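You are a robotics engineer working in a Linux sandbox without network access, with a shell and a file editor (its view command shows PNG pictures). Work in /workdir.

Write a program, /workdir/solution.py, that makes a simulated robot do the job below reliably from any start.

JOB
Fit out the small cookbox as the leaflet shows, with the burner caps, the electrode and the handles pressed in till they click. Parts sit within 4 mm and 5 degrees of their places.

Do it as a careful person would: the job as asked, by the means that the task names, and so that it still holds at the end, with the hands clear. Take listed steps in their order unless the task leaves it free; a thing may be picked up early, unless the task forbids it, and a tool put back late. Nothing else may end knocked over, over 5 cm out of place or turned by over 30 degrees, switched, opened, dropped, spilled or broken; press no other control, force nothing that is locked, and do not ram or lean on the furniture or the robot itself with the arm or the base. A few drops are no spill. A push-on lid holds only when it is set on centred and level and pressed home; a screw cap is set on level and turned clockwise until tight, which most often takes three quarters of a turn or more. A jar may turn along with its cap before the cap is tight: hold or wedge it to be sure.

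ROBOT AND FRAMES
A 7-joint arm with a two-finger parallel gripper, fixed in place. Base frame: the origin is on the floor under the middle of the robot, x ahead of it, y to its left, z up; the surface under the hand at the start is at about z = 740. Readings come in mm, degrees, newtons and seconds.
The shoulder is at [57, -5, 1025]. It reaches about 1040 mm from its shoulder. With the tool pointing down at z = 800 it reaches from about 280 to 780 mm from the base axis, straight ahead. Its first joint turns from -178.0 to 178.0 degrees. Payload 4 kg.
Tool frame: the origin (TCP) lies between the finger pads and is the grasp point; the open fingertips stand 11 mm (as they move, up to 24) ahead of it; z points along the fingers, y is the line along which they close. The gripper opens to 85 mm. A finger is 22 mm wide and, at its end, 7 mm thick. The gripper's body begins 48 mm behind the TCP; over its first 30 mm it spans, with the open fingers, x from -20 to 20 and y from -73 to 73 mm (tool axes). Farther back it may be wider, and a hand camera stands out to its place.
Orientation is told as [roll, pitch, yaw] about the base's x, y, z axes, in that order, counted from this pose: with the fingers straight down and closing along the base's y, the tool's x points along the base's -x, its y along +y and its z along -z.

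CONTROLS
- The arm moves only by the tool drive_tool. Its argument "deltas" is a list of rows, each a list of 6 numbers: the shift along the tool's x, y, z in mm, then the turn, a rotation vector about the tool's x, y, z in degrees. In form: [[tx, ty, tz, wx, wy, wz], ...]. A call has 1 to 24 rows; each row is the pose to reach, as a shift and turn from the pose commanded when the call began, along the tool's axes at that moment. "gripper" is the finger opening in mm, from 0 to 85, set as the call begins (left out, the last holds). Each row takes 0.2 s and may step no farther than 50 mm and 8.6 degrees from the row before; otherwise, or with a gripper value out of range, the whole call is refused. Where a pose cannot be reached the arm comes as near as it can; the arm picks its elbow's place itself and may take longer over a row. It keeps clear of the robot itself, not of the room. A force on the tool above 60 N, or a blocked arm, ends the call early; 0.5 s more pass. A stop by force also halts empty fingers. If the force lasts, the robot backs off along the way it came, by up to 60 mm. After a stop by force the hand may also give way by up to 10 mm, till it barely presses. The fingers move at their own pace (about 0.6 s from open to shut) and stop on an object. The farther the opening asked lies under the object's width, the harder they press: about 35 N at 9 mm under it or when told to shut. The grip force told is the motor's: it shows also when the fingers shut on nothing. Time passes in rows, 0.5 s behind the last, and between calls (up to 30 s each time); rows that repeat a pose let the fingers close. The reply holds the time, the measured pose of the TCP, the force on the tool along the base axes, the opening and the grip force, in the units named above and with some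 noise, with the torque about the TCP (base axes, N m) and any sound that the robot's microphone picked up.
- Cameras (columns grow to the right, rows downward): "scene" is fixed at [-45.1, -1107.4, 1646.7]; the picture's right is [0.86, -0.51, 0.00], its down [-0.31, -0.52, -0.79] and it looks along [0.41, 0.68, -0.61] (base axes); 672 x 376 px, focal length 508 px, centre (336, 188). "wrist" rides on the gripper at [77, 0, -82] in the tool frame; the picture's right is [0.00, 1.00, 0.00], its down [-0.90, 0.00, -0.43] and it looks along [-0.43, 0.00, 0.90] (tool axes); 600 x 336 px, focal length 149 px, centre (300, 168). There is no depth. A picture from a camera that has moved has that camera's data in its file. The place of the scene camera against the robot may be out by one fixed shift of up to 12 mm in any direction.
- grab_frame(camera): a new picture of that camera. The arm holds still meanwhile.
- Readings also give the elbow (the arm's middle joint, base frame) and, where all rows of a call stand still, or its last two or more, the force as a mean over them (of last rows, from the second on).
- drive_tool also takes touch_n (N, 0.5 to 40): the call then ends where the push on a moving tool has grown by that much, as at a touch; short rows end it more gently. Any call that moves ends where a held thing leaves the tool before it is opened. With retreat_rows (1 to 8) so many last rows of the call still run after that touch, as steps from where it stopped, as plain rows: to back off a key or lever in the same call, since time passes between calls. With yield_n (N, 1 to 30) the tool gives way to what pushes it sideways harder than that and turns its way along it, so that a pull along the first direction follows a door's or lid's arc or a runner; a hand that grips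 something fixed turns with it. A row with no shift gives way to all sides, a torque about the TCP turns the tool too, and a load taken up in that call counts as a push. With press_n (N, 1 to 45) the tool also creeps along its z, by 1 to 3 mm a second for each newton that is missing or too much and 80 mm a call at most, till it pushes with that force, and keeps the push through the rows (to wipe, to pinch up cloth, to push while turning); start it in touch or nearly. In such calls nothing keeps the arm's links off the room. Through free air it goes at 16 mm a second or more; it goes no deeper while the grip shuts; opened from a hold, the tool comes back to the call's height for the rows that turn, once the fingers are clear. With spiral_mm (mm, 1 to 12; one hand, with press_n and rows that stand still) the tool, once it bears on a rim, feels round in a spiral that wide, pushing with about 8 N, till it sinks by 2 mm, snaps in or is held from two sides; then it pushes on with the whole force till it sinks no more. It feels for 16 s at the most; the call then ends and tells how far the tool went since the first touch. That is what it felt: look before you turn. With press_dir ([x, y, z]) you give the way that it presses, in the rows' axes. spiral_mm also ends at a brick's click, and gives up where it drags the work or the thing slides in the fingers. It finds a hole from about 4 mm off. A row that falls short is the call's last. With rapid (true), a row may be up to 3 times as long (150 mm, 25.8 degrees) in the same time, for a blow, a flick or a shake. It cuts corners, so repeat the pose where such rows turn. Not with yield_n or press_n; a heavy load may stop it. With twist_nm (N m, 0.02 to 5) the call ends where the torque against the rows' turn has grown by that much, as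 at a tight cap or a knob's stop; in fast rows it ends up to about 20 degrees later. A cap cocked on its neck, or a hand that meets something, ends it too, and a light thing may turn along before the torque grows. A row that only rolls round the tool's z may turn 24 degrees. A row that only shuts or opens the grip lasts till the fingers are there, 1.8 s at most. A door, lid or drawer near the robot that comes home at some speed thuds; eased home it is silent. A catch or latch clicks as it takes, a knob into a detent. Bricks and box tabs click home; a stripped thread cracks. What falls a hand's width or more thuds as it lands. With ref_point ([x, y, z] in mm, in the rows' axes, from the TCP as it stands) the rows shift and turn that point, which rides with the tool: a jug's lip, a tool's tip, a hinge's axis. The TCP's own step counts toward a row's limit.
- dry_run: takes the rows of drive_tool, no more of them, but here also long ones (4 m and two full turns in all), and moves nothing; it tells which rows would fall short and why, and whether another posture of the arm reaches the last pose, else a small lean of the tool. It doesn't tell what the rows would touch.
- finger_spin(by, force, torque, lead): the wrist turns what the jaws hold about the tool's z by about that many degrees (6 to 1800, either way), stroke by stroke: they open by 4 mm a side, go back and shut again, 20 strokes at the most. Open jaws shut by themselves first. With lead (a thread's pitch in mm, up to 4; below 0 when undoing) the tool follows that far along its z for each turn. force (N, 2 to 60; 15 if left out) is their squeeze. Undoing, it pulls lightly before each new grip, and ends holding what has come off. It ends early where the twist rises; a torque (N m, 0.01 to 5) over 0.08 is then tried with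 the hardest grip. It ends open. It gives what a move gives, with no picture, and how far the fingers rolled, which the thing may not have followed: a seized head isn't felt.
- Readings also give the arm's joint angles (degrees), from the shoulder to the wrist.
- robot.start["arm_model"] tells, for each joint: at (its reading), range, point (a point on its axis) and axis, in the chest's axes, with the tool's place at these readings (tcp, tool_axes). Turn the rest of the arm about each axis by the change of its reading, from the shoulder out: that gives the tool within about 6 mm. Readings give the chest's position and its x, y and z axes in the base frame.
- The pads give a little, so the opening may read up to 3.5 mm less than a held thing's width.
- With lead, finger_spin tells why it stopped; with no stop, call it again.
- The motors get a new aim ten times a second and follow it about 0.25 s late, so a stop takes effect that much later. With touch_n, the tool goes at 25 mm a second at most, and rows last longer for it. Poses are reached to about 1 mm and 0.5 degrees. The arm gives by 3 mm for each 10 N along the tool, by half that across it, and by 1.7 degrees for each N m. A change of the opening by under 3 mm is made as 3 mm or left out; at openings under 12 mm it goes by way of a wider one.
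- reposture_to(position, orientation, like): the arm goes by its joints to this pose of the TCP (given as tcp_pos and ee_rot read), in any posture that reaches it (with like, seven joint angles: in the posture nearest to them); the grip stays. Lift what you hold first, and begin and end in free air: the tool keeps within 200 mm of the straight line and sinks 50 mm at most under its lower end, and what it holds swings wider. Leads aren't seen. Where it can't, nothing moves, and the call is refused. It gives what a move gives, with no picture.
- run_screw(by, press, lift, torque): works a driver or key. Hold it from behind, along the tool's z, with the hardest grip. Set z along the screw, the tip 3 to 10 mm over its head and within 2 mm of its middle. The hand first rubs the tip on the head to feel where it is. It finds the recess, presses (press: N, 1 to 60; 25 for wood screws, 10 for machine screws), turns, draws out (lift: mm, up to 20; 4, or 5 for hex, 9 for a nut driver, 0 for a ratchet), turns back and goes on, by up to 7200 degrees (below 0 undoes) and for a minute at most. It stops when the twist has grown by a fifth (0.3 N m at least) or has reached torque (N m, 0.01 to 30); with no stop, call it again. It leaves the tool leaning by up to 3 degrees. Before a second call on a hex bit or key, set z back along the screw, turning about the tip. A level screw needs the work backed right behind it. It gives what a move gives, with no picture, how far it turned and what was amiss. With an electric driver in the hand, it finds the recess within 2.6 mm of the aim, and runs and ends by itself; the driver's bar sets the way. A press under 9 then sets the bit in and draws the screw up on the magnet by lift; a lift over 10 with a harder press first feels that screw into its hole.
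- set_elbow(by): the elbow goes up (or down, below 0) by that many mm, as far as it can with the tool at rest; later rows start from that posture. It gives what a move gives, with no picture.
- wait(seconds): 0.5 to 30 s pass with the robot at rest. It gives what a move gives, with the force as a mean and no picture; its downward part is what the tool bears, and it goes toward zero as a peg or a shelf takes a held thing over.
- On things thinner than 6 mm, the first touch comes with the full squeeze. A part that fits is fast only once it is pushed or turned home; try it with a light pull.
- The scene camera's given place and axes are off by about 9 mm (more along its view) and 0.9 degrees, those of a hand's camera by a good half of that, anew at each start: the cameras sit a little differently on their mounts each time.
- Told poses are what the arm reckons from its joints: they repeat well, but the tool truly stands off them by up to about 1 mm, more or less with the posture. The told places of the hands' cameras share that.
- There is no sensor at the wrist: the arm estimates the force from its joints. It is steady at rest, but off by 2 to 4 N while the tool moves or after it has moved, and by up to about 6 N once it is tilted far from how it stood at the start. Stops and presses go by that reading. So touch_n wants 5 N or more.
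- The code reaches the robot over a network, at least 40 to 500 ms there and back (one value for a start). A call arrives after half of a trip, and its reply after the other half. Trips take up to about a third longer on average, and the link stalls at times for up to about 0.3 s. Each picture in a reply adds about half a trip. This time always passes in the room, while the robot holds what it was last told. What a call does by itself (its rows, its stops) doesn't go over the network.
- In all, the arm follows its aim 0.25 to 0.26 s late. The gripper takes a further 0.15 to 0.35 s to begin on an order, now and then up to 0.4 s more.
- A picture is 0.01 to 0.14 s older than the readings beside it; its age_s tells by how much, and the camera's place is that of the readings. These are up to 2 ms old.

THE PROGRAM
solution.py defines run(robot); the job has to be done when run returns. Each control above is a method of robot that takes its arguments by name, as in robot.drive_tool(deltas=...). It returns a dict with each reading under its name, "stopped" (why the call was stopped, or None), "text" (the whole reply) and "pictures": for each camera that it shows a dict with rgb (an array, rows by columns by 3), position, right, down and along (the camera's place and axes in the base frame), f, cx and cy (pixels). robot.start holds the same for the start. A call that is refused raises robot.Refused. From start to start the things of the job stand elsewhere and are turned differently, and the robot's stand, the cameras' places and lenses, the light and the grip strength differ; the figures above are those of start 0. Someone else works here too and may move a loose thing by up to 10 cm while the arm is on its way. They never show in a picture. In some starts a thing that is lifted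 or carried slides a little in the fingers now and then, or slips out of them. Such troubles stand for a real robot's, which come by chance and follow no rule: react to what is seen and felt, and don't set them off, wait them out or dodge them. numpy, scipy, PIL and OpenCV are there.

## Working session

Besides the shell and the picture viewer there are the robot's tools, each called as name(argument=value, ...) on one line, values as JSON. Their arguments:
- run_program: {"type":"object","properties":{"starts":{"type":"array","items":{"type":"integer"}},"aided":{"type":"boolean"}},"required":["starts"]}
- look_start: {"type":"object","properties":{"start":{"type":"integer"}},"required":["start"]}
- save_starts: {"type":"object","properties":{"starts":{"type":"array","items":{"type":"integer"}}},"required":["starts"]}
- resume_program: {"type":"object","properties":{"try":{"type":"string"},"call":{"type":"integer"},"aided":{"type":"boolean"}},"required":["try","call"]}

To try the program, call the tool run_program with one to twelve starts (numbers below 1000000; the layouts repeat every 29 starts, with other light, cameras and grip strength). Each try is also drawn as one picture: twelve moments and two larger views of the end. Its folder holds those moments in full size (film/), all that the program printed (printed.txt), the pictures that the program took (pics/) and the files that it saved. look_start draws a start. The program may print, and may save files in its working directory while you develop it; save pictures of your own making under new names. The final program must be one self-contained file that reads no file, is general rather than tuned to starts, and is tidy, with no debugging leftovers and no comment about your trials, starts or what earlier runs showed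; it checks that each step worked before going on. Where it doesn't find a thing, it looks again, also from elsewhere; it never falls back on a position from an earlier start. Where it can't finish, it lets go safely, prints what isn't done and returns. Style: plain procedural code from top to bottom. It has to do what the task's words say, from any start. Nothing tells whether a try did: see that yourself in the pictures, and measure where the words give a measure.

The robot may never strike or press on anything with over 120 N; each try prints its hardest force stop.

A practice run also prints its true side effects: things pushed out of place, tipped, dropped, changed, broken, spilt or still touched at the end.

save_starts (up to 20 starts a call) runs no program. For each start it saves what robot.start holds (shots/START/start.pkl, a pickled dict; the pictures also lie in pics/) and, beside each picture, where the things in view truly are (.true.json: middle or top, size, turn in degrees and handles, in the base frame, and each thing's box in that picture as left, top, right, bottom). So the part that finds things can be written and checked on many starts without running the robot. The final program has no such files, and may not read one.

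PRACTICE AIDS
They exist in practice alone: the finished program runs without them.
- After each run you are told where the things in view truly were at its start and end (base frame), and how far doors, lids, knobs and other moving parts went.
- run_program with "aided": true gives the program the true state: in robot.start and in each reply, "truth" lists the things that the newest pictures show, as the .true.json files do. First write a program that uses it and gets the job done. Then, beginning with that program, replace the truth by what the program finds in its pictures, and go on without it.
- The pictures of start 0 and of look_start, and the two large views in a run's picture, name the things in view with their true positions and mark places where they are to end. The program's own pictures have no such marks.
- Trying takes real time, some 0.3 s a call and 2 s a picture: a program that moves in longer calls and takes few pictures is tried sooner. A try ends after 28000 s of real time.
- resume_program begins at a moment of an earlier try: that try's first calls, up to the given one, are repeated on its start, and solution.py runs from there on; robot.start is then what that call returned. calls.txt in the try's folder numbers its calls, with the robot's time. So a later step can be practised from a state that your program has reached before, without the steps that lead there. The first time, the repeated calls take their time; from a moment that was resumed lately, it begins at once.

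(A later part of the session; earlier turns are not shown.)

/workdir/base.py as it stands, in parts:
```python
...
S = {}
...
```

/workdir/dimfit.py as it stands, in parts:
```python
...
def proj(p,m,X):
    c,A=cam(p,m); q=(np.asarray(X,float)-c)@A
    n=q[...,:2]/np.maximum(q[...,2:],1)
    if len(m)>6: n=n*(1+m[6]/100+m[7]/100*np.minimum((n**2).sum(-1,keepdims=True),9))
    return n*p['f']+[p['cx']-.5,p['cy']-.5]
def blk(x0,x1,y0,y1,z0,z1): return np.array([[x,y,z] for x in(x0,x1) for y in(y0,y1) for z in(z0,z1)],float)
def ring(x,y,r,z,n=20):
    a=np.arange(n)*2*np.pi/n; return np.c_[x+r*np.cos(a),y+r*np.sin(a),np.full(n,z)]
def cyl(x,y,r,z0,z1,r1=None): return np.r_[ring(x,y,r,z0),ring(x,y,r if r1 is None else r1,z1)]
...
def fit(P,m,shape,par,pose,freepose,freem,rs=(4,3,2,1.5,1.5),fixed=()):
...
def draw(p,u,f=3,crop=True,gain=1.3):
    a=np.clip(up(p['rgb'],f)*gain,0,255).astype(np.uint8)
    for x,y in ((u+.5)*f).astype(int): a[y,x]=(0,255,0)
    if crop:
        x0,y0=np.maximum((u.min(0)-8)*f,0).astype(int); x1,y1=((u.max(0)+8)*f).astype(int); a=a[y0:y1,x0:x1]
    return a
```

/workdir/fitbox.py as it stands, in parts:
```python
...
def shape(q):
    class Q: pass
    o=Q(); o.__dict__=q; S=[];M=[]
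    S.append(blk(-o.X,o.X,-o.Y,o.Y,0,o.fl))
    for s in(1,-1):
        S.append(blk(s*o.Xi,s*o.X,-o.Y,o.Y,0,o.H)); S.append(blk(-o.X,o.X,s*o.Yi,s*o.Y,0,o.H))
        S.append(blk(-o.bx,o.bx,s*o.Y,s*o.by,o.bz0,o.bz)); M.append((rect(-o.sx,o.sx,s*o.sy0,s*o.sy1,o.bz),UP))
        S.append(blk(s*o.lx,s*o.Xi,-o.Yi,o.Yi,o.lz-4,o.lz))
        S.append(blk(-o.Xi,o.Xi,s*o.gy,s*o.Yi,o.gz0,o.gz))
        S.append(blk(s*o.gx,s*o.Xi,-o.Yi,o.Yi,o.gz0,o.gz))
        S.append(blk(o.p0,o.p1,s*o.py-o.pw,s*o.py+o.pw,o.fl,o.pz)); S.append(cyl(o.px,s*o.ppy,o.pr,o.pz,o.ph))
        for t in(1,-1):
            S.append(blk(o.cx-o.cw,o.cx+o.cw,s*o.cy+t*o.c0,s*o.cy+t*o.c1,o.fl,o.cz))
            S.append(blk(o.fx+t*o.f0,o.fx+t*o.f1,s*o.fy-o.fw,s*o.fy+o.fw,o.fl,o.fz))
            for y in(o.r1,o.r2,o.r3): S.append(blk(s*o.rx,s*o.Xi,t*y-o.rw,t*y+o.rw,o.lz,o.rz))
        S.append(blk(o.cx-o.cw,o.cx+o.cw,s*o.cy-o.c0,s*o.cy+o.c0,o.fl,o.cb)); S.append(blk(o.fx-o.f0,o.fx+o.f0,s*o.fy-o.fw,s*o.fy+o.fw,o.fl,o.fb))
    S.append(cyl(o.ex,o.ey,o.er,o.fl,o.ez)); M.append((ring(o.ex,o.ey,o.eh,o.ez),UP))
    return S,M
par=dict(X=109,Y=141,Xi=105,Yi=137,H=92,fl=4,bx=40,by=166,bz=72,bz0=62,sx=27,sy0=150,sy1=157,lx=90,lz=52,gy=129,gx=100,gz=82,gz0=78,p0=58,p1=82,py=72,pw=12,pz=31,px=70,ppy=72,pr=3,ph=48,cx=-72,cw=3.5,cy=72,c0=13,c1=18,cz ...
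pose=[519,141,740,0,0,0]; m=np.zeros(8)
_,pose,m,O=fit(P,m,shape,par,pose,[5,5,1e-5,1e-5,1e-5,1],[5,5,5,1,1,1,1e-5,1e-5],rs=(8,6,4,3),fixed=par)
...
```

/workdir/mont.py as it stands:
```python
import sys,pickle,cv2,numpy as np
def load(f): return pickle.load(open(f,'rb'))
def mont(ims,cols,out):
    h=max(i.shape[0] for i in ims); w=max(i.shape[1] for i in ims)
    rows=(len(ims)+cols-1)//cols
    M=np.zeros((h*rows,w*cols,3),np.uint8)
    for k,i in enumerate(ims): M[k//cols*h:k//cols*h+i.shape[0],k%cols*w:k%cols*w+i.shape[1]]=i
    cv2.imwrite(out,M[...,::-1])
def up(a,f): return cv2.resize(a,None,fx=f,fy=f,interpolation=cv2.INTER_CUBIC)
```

View /workdir/v/a.png

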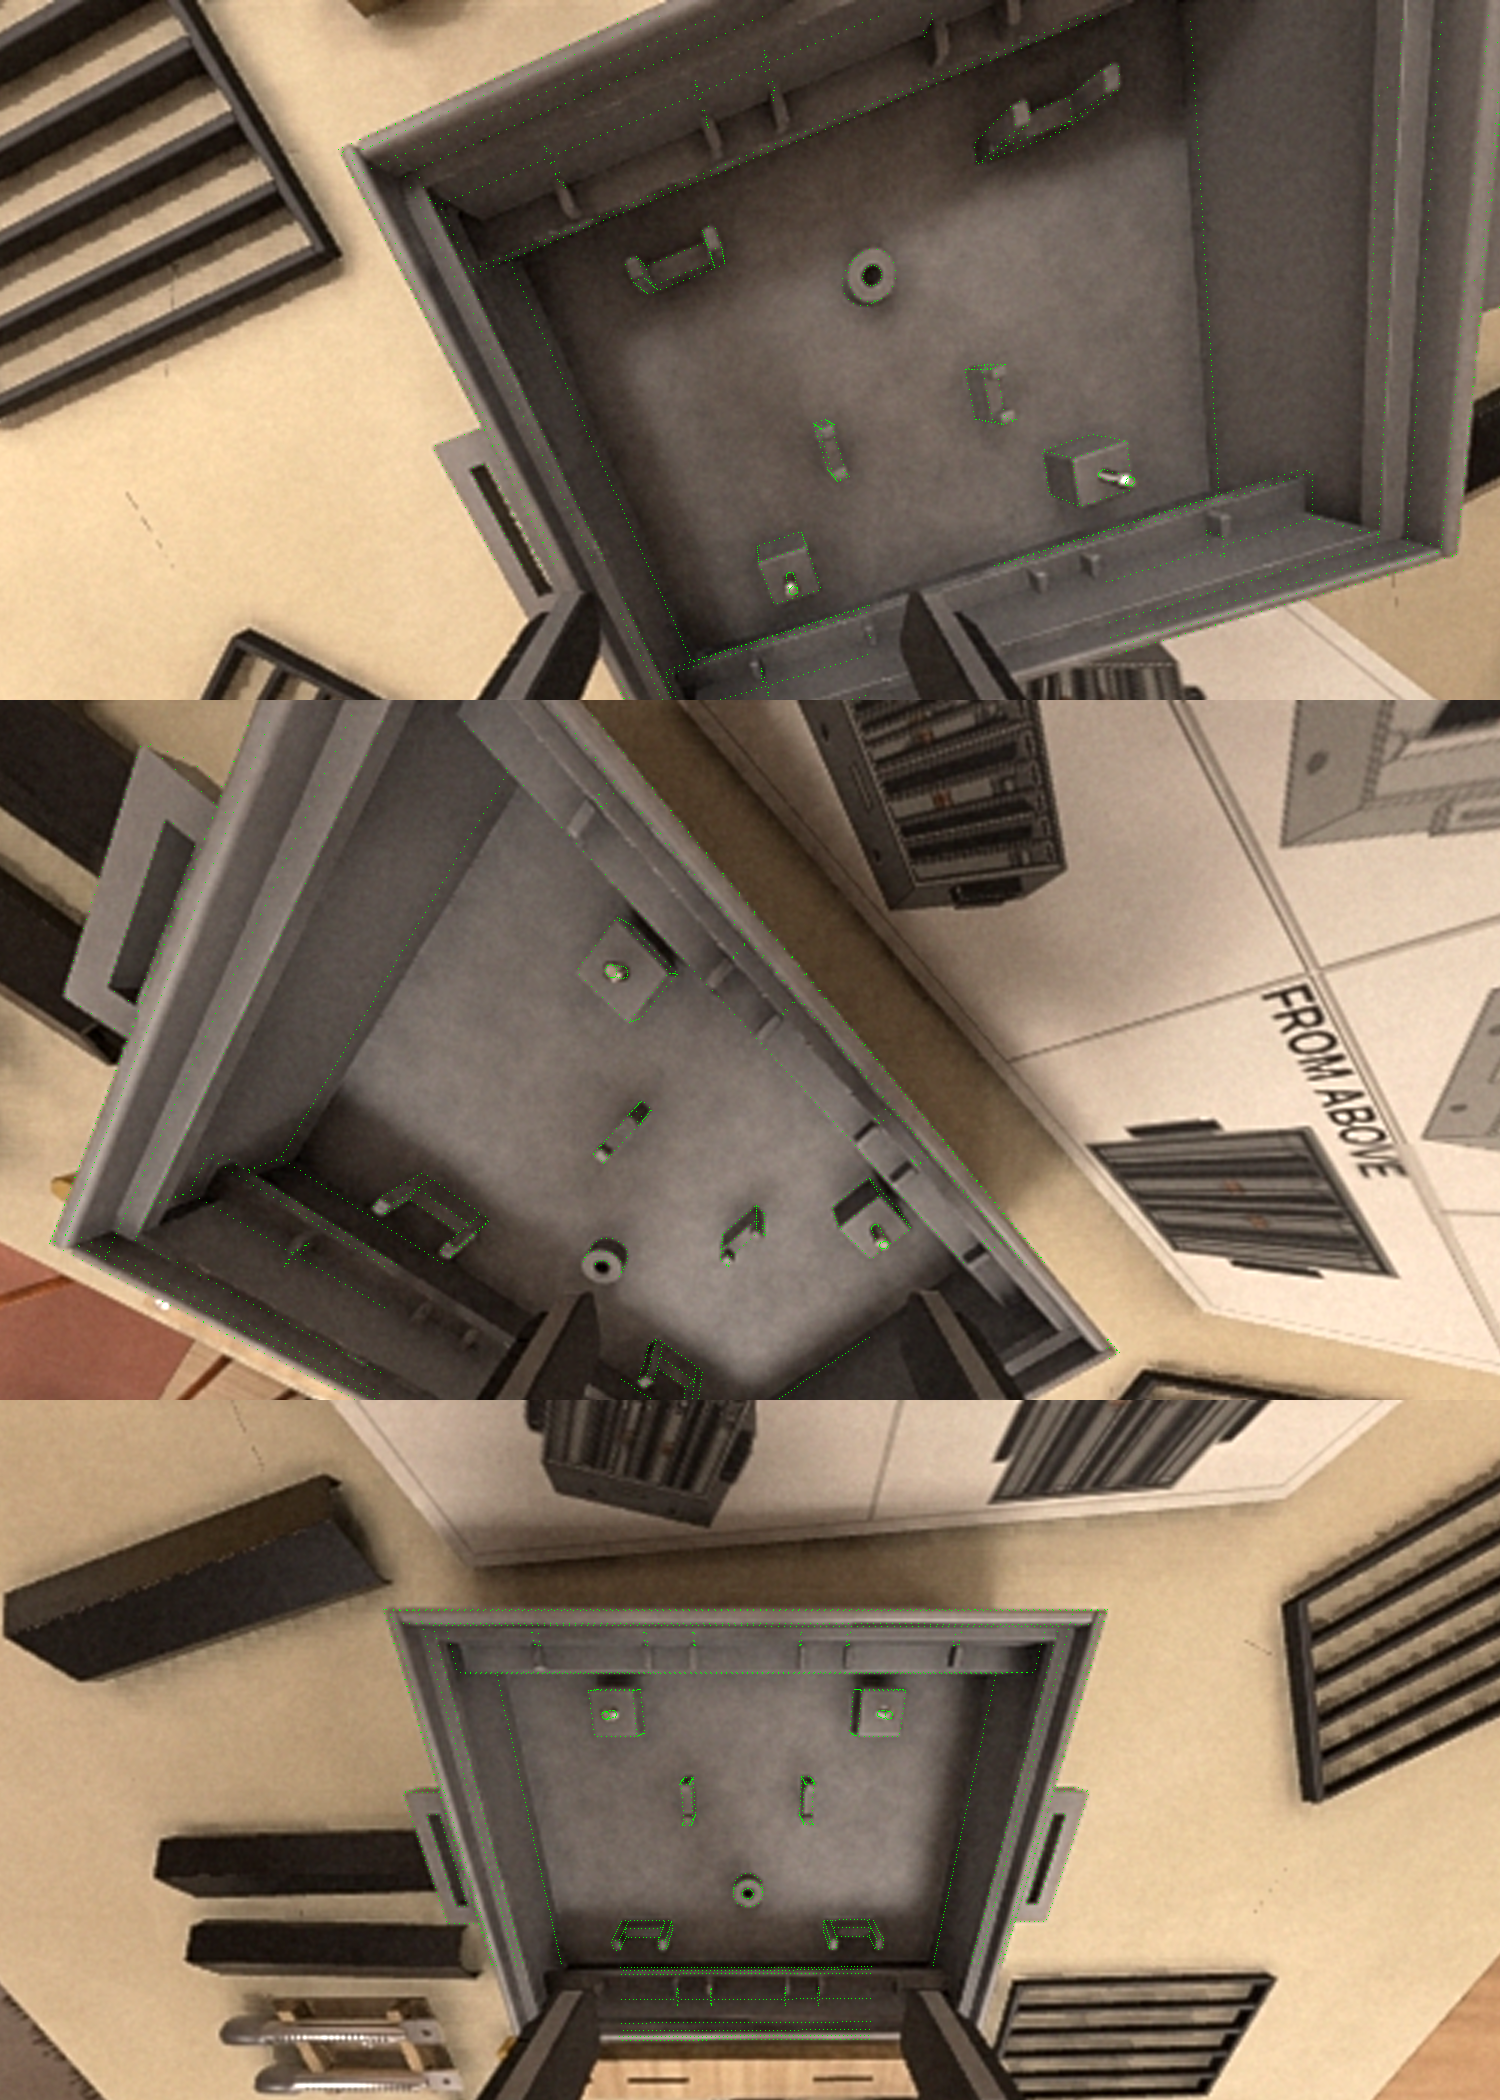

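```bash
cd /workdir && python3 - <<'E'
s=open('fitbox.py').read()
s=s.replace("S.append(blk(-o.X,o.X,-o.Y,o.Y,0,o.fl))","S.append(blk(-o.X,o.X,-o.Y,o.Y,o.b0,o.fl))")
s=s.replace("S.append(blk(s*o.Xi,s*o.X,-o.Y,o.Y,0,o.H)); S.append(blk(-o.X,o.X,s*o.Yi,s*o.Y,0,o.H))","S.append(blk(s*o.Xi,s*o.X,-o.Y,o.Y,o.b0,o.H)); S.append(blk(-o.X,o.X,s*o.Yi,s*o.Y,o.b0,o.H)); S.append(cyl(s*o.Xr,o.H,o.rr,-o.Y,o.Y)[:,[0,2,1]]); S.append(cyl(s*o.Yr,o.H,o.rr,-o.X,o.X)[:,[2,0,1]])")
s=s[:s.index("pose=[519")]+'''
q,pose,m=load('box.pkl'); par.update(q); m[6:]=0
par.update(X=108.5,Y=139.5,Xi=104.5,Yi=135.5,Xr=106.5,Yr=137.5,rr=2.5,H=89.5,b0=10,f0=7.5,f1=12,fz=42,rw=1.5,rx=90,rz=63,gx=97,gz=80,gz0=76,fl=16,pr=2.5)
q,pose,m,O=fit(P,m,shape,par,pose,[5,5,1e-5,1e-5,1e-5,1],[5,5,5,1,1,1,1e-5,1e-5],rs=(3,2,2,1.5,1.5,1.5),fixed=('rw','X','Y','rr'))
pickle.dump((q,pose,m),open('box2.pkl','wb'))
mont([draw(*O[k],crop=False)[:600,150:1650] for k in (1,7,12)],1,'v/a.png')
'''
open('fitbox2.py','w').write(s)
E
python3 fitbox2.py; python3 -c "
from dimfit import *
q,pose,m=load('box2.pkl')
ims=[]
for k0,c,w in ((23,[299,469,759],60),(33,[420,448,752],70),(38,[368,260,747],45),(43,[356,158,749],14),(48,[255,133,757],40),(53,[249,411,760],20)):
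  for k in range(k0,k0+5):
    p=load('runs/007_start2/b%d.pkl'%k); u=proj(p,m,c); W=int(w*1.3)
    a=cv2.getRectSubPix(p['rgb'],(2*W,2*W),tuple(map(float,u.round()+.5))); ims.append(cv2.resize(a,(330,330),interpolation=cv2.INTER_CUBIC))
mont(ims,5,'v/b.png')
"
```

```text
Xi=104.4(0.0) Yi=135.8(0.0) H=89.7(0.1) fl=14.6(0.1) bx=36.0(0.1) by=166.2(0.1) bz=77.6(0.1) bz0=67.5(0.3) sx=25.2(0.1) sy0=152.0(0.1) sy1=158.4(0.1) lx=87.8(0.0) lz=52.5(0.1) gy=128.4(0.0) gx=96.5(0.1) gz=80.7(0.1) gz0=75.6(0.1) p0=57.3(0.1) p1=80.2(0.1) py=72.1(0.1) pw=11.6(0.1) pz=35.1(0.1) px=68.3(0.1) ppy=72.0(0.1) pr=1.9(0.1) ph=47.3(0.1) cx=-72.1(0.1) cw=3.8(0.1) cy=72.1(0.1) c0=13.1(0.1) c1=17.7(0.1) cz=41.6(0.1) fx=19.9(0.1) f0=7.4(0.1) f1=11.7(0.1) fy=36.0(0.1) fw=2.8(0.1) fz=37.8(0.2) r1=25.2(0.1) r2=46.8(0.1) r3=97.3(0.1) rx=89.4(0.1) rz=60.7(0.1) cb=25.2(0.2) fb=29.7(0.2) ex=-42.1(0.1) ey=-0.0(0.1) er=9.7(0.1) ez=26.2(0.1) eh=3.8(0.1) Xr=106.3(0.0) Yr=137.5(0.0) b0=10.7(0.1)
pose [5.1974e+02 1.4192e+02 7.4000e+02 0.0000e+00 0.0000e+00 1.3000e-01] m [-0.92 -3.3  -6.79 -0.65  0.22 -0.16  0.    0.  ] med 0.298
```

View /workdir/v/a.png

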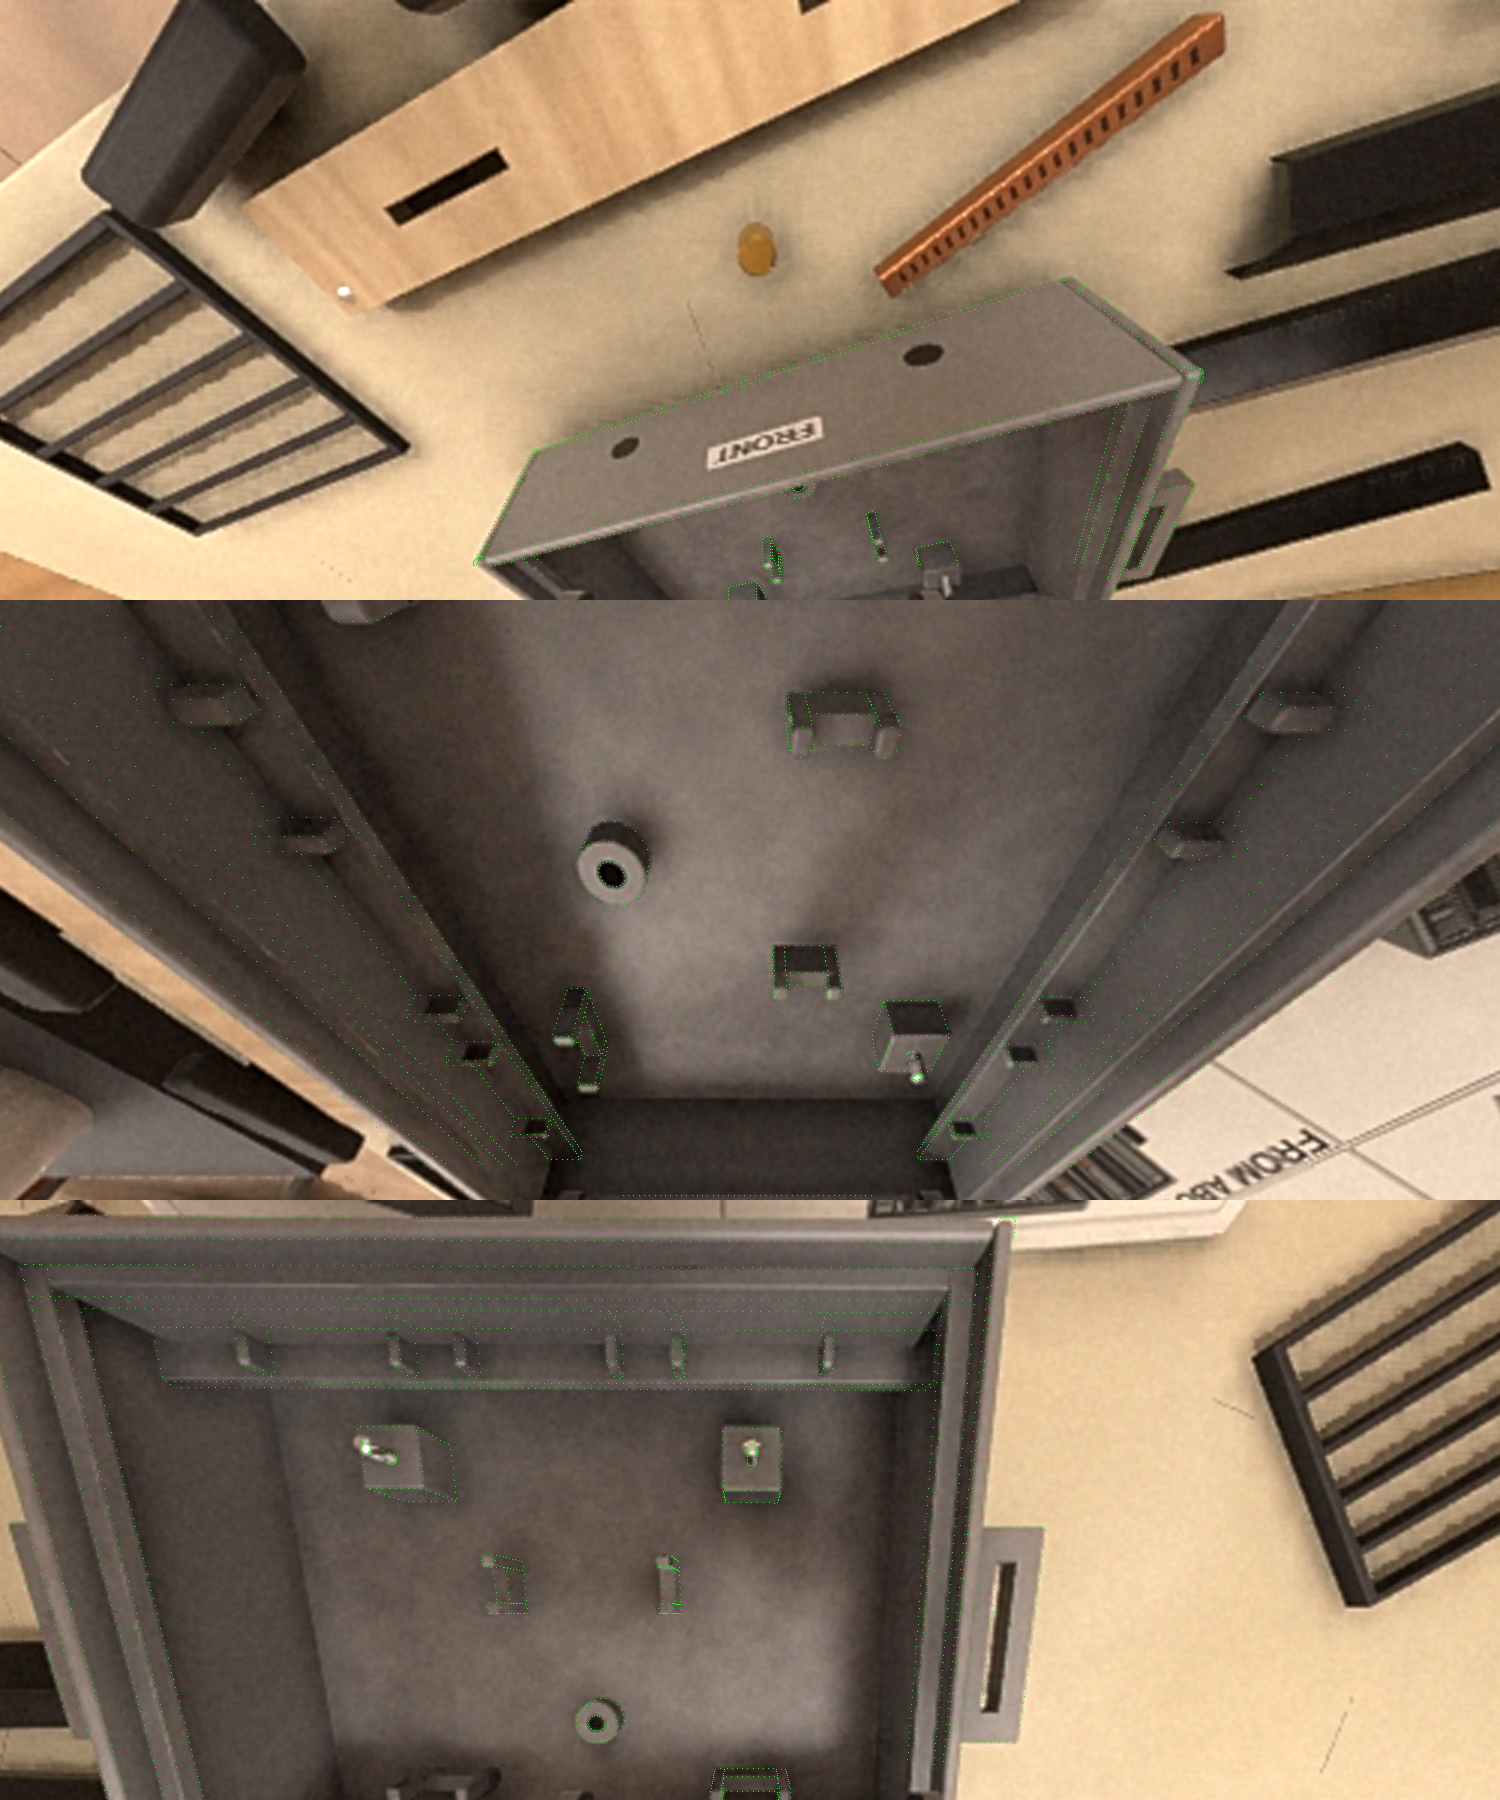

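View /workdir/v/b.png

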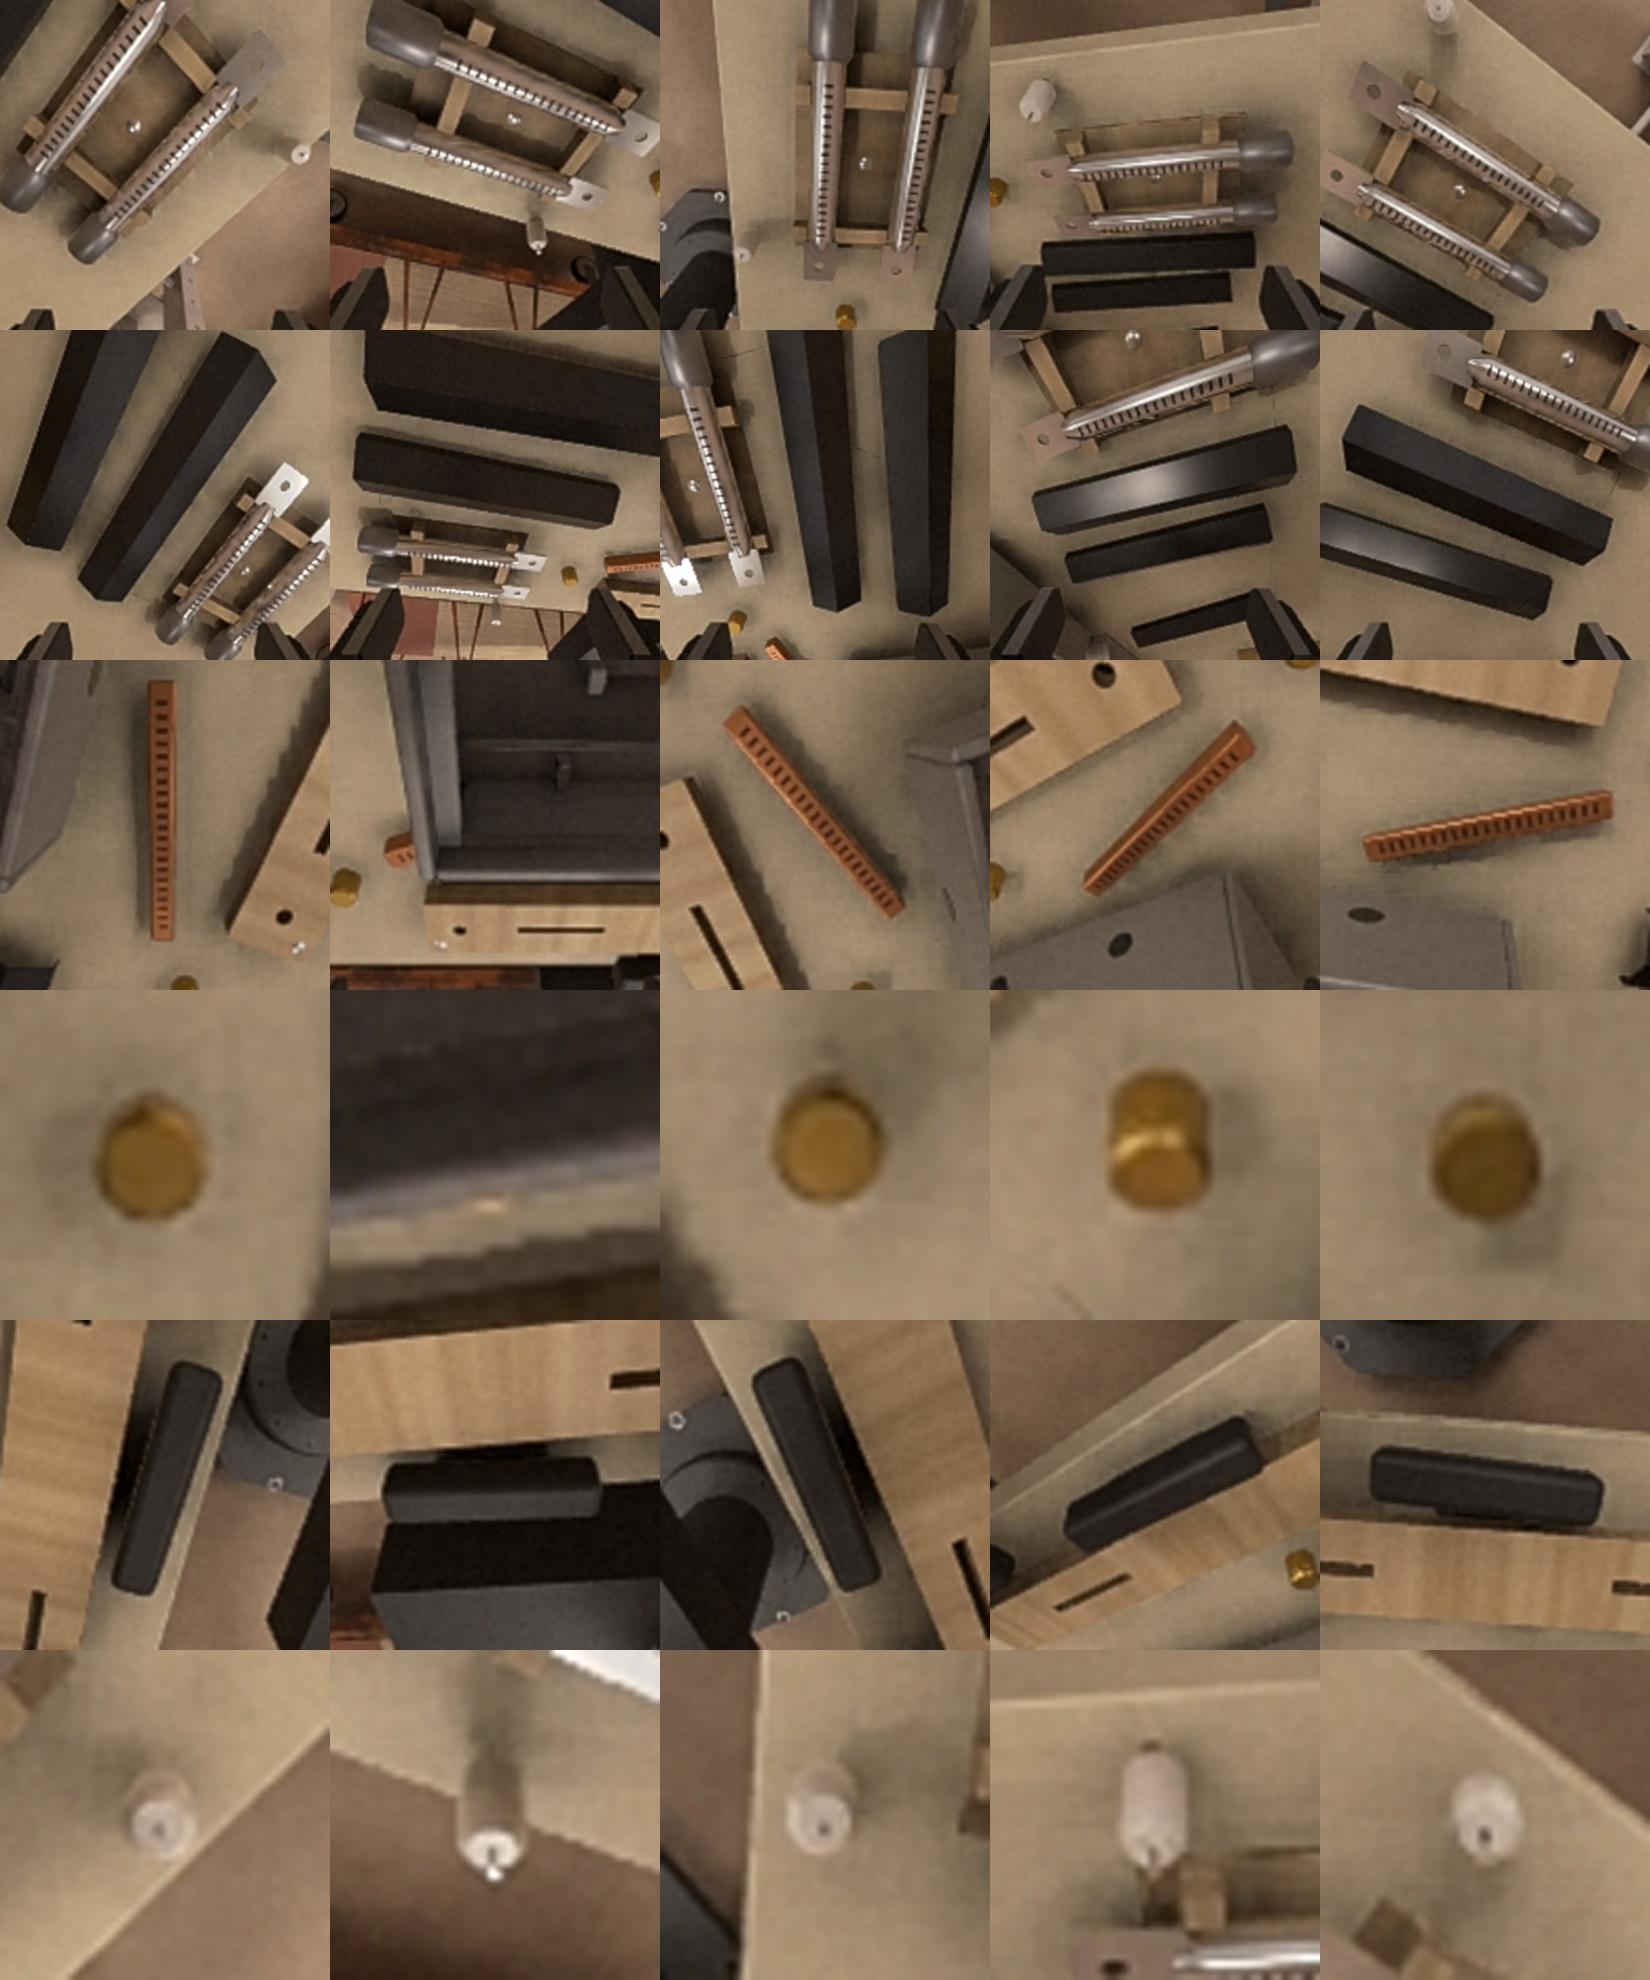

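```bash
cd /workdir && cat > fitparts.py <<'E'
from dimfit import *
from types import SimpleNamespace as NS
_,_,m=load('box2.pkl')
L=lambda ks:[load('runs/007_start2/b%d.pkl'%k) for k in ks]
UP=(0,0,1); FM=[1e-5]*8
def rect(x0,x1,y0,y1,z): return np.array([[x0,y0,z],[x1,y0,z],[x1,y1,z],[x0,y1,z]],float)
def xc(r,x0,x1,r1=None): return cyl(0,0,r,x0,x1,r1)[:,[2,0,1]]
def rblk(x,y,z0,z1,r):
    d=np.array([[np.cos(a)*np.cos(b),np.sin(a)*np.cos(b),np.sin(b)] for a in np.radians([0,30,60,90]) for b in np.radians([0,30,60])]+[[0,0,1]])
    return np.concatenate([(d*r+[x-r,y-r,(z1-z0)/2-r])*[i,j,k]+[0,0,(z0+z1)/2] for i in(1,-1) for j in(1,-1) for k in(1,-1)])
def burner(q):
    o=NS(**q); return [xc(o.R,o.x0,o.x1),np.r_[xc(o.r,o.x1,o.x2),xc(o.r3,o.x3,o.x3)[:20]],blk(o.t0,o.t1,-o.tw,o.tw,o.tz0,o.tz)],[(ring(o.hx,0,o.hr,o.tz),UP)]
def tent(q):
    o=NS(**q); return [np.array([[x,y,z] for x in(-o.L,o.L) for y,z in((0,o.h),(0,o.h-3),(s*o.w,o.b),(s*(o.w-1.5),o.b-1.3))]) for s in(1,-1)],[]
def grate(q):
    o=NS(**q); return [blk(s*o.L,s*o.Li,-o.W,o.W,o.z0,o.z1) for s in(1,-1)]+[blk(-o.Li,o.Li,k*o.p-o.b,k*o.p+o.b,o.bz0,o.z1) for k in np.arange(-2.5,3)],[]
def tube(q):
    o=NS(**q); return [blk(-o.L,o.L,-o.w,o.w,o.z0,o.z1)],[]
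def cap(q):
    o=NS(**q); return [cyl(0,0,o.r,o.z0,o.z1)],[]
def handle(q):
    o=NS(**q); return [rblk(o.L,o.w,o.z0,o.z1,o.r),blk(-o.bl,o.bl,-o.bw,o.bw,o.bz,o.z0)],[]
def elec(q):
    o=NS(**q); return [np.r_[cyl(0,0,o.r,o.z0,o.z1),ring(0,0,o.r2,o.z2)],cyl(0,0,o.sr,-20,o.z0),cyl(0,0,1,o.z2,20)],[]
ims=[]
for nm,sh,ks,par,pose,fp in (
 ('burner',burner,range(23,28),dict(R=12,x0=-82.5,x1=-53,r=9,x2=46,x3=55,r3=4,t0=52,t1=82.5,tw=11,tz=1.5,tz0=-1.5,hx=70,hr=4),[299.5,470,759,0,0,-90],[3,3,1e-5,1e-5,2,1]),
 ('grate',grate,range(28,33),dict(L=102.5,Li=96.5,W=66.5,z0=-5,z1=5,p=25.4,b=3,bz0=-5),[325,-176,745,0,0,92],[3,3,1e-5,1e-5,1e-5,1]),
 ('tent',tent,list(range(33,38))+[23,24,25,39,1],dict(L=97,h=12.5,w=22,b=-11),[420,448,752.5,0,0,88],[3,3,1e-5,1e-5,1e-5,1]),
 ('tube',tube,[38,40,41,42,1],dict(L=58.5,w=6,z0=-7,z1=7),[368,260,747,0,0,-69],[3,3,1e-5,1e-5,1e-5,1]),
 ('cap',cap,[43,45,46,47,1,39],dict(r=8,z0=-9,z1=8.5),[356,158,749,0,0,0],[3,3,1e-5,1e-5,1e-5,1e-5]),
 ('handle',handle,range(48,53),dict(L=45,w=10,z0=-3,z1=17,r=5,bl=25,bw=3,bz=-17),[255,133,757,0,0,87],[3,3,1e-5,1e-5,1e-5,1]),
 ('elec',elec,list(range(53,58))+[23,24,26],dict(r=7,z0=-10,z1=11,r2=5,z2=14,sr=3.5),[249,411,760,0,0,0],[3,3,1e-5,1e-5,1e-5,1e-5])):
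    print(nm); q,pose,_,O=fit(L(ks),m,sh,par,pose,fp,FM,rs=(3,2,2,1.5,1.5))
    for k in (0,1,3):
        u=O[k][1]; f=int(np.clip(440/(np.ptp(u,axis=0).max()+16),2,12)); ims.append(draw(*O[k],f=f)[:400,:480])
mont(ims[:3]+ims[4:],4,'v/a.png')
E
python3 fitparts.py
```

```text
burner
R=11.9(0.2) x0=-82.3(1.1) x1=-52.3(1.1) r=7.8(0.1) x2=45.8(1.7) x3=56.1(1.1) r3=3.5(1.1) t0=51.4(1.1) t1=81.8(1.1) tw=11.0(0.2) tz=1.8(0.5) tz0=1.6(0.7) hx=70.8(1.1) hr=3.6(0.2)
pose [ 3.0006e+02  4.6886e+02  7.5900e+02  0.0000e+00  3.4000e-01 -9.0570e+01] m [-0.92 -3.3  -6.79 -0.65  0.22 -0.16  0.    0.  ] med 0.339
grate
L=102.3(0.1) Li=97.9(0.1) W=66.2(0.3) z0=-4.6(0.2) z1=3.8(0.1) p=25.6(0.0) b=2.4(0.0) bz0=-4.0(0.2)
pose [ 325.98 -176.83  745.      0.      0.     91.82] m [-0.92 -3.3  -6.79 -0.65  0.22 -0.16  0.    0.  ] med 0.219
tent
L=98.1(0.1) h=12.1(0.1) w=22.8(0.0) b=-10.2(0.1)
pose [420.58 449.17 752.5    0.     0.    88.39] m [-0.92 -3.3  -6.79 -0.65  0.22 -0.16  0.    0.  ] med 0.196
tube
L=58.4(0.2) w=5.6(0.1) z0=-5.3(0.4) z1=6.5(0.3)
pose [367.88 260.83 747.     0.     0.   -69.22] m [-0.92 -3.3  -6.79 -0.65  0.22 -0.16  0.    0.  ] med 0.243
cap
r=7.9(0.1) z0=-9.2(1.0) z1=5.9(0.7)
pose [357.19 159.05 749.     0.     0.     0.  ] m [-0.92 -3.3  -6.79 -0.65  0.22 -0.16  0.    0.  ] med 0.144
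handle
L=44.7(0.2) w=9.6(0.1) z0=-6.3(0.6) z1=16.4(0.4) r=4.7(0.6) bl=25.2(1.2) bw=2.3(1.4) bz=-16.4(2.3)
pose [255.23 134.   757.     0.     0.    87.26] m [-0.92 -3.3  -6.79 -0.65  0.22 -0.16  0.    0.  ] med 0.132
elec
r=6.8(0.1) z0=-10.8(0.6) z1=9.2(0.8) r2=5.1(0.1) z2=12.7(0.3) sr=3.8(0.4)
pose [249.23 411.62 760.     0.     0.     0.  ] m [-0.92 -3.3  -6.79 -0.65  0.22 -0.16  0.    0.  ] med 0.235
```

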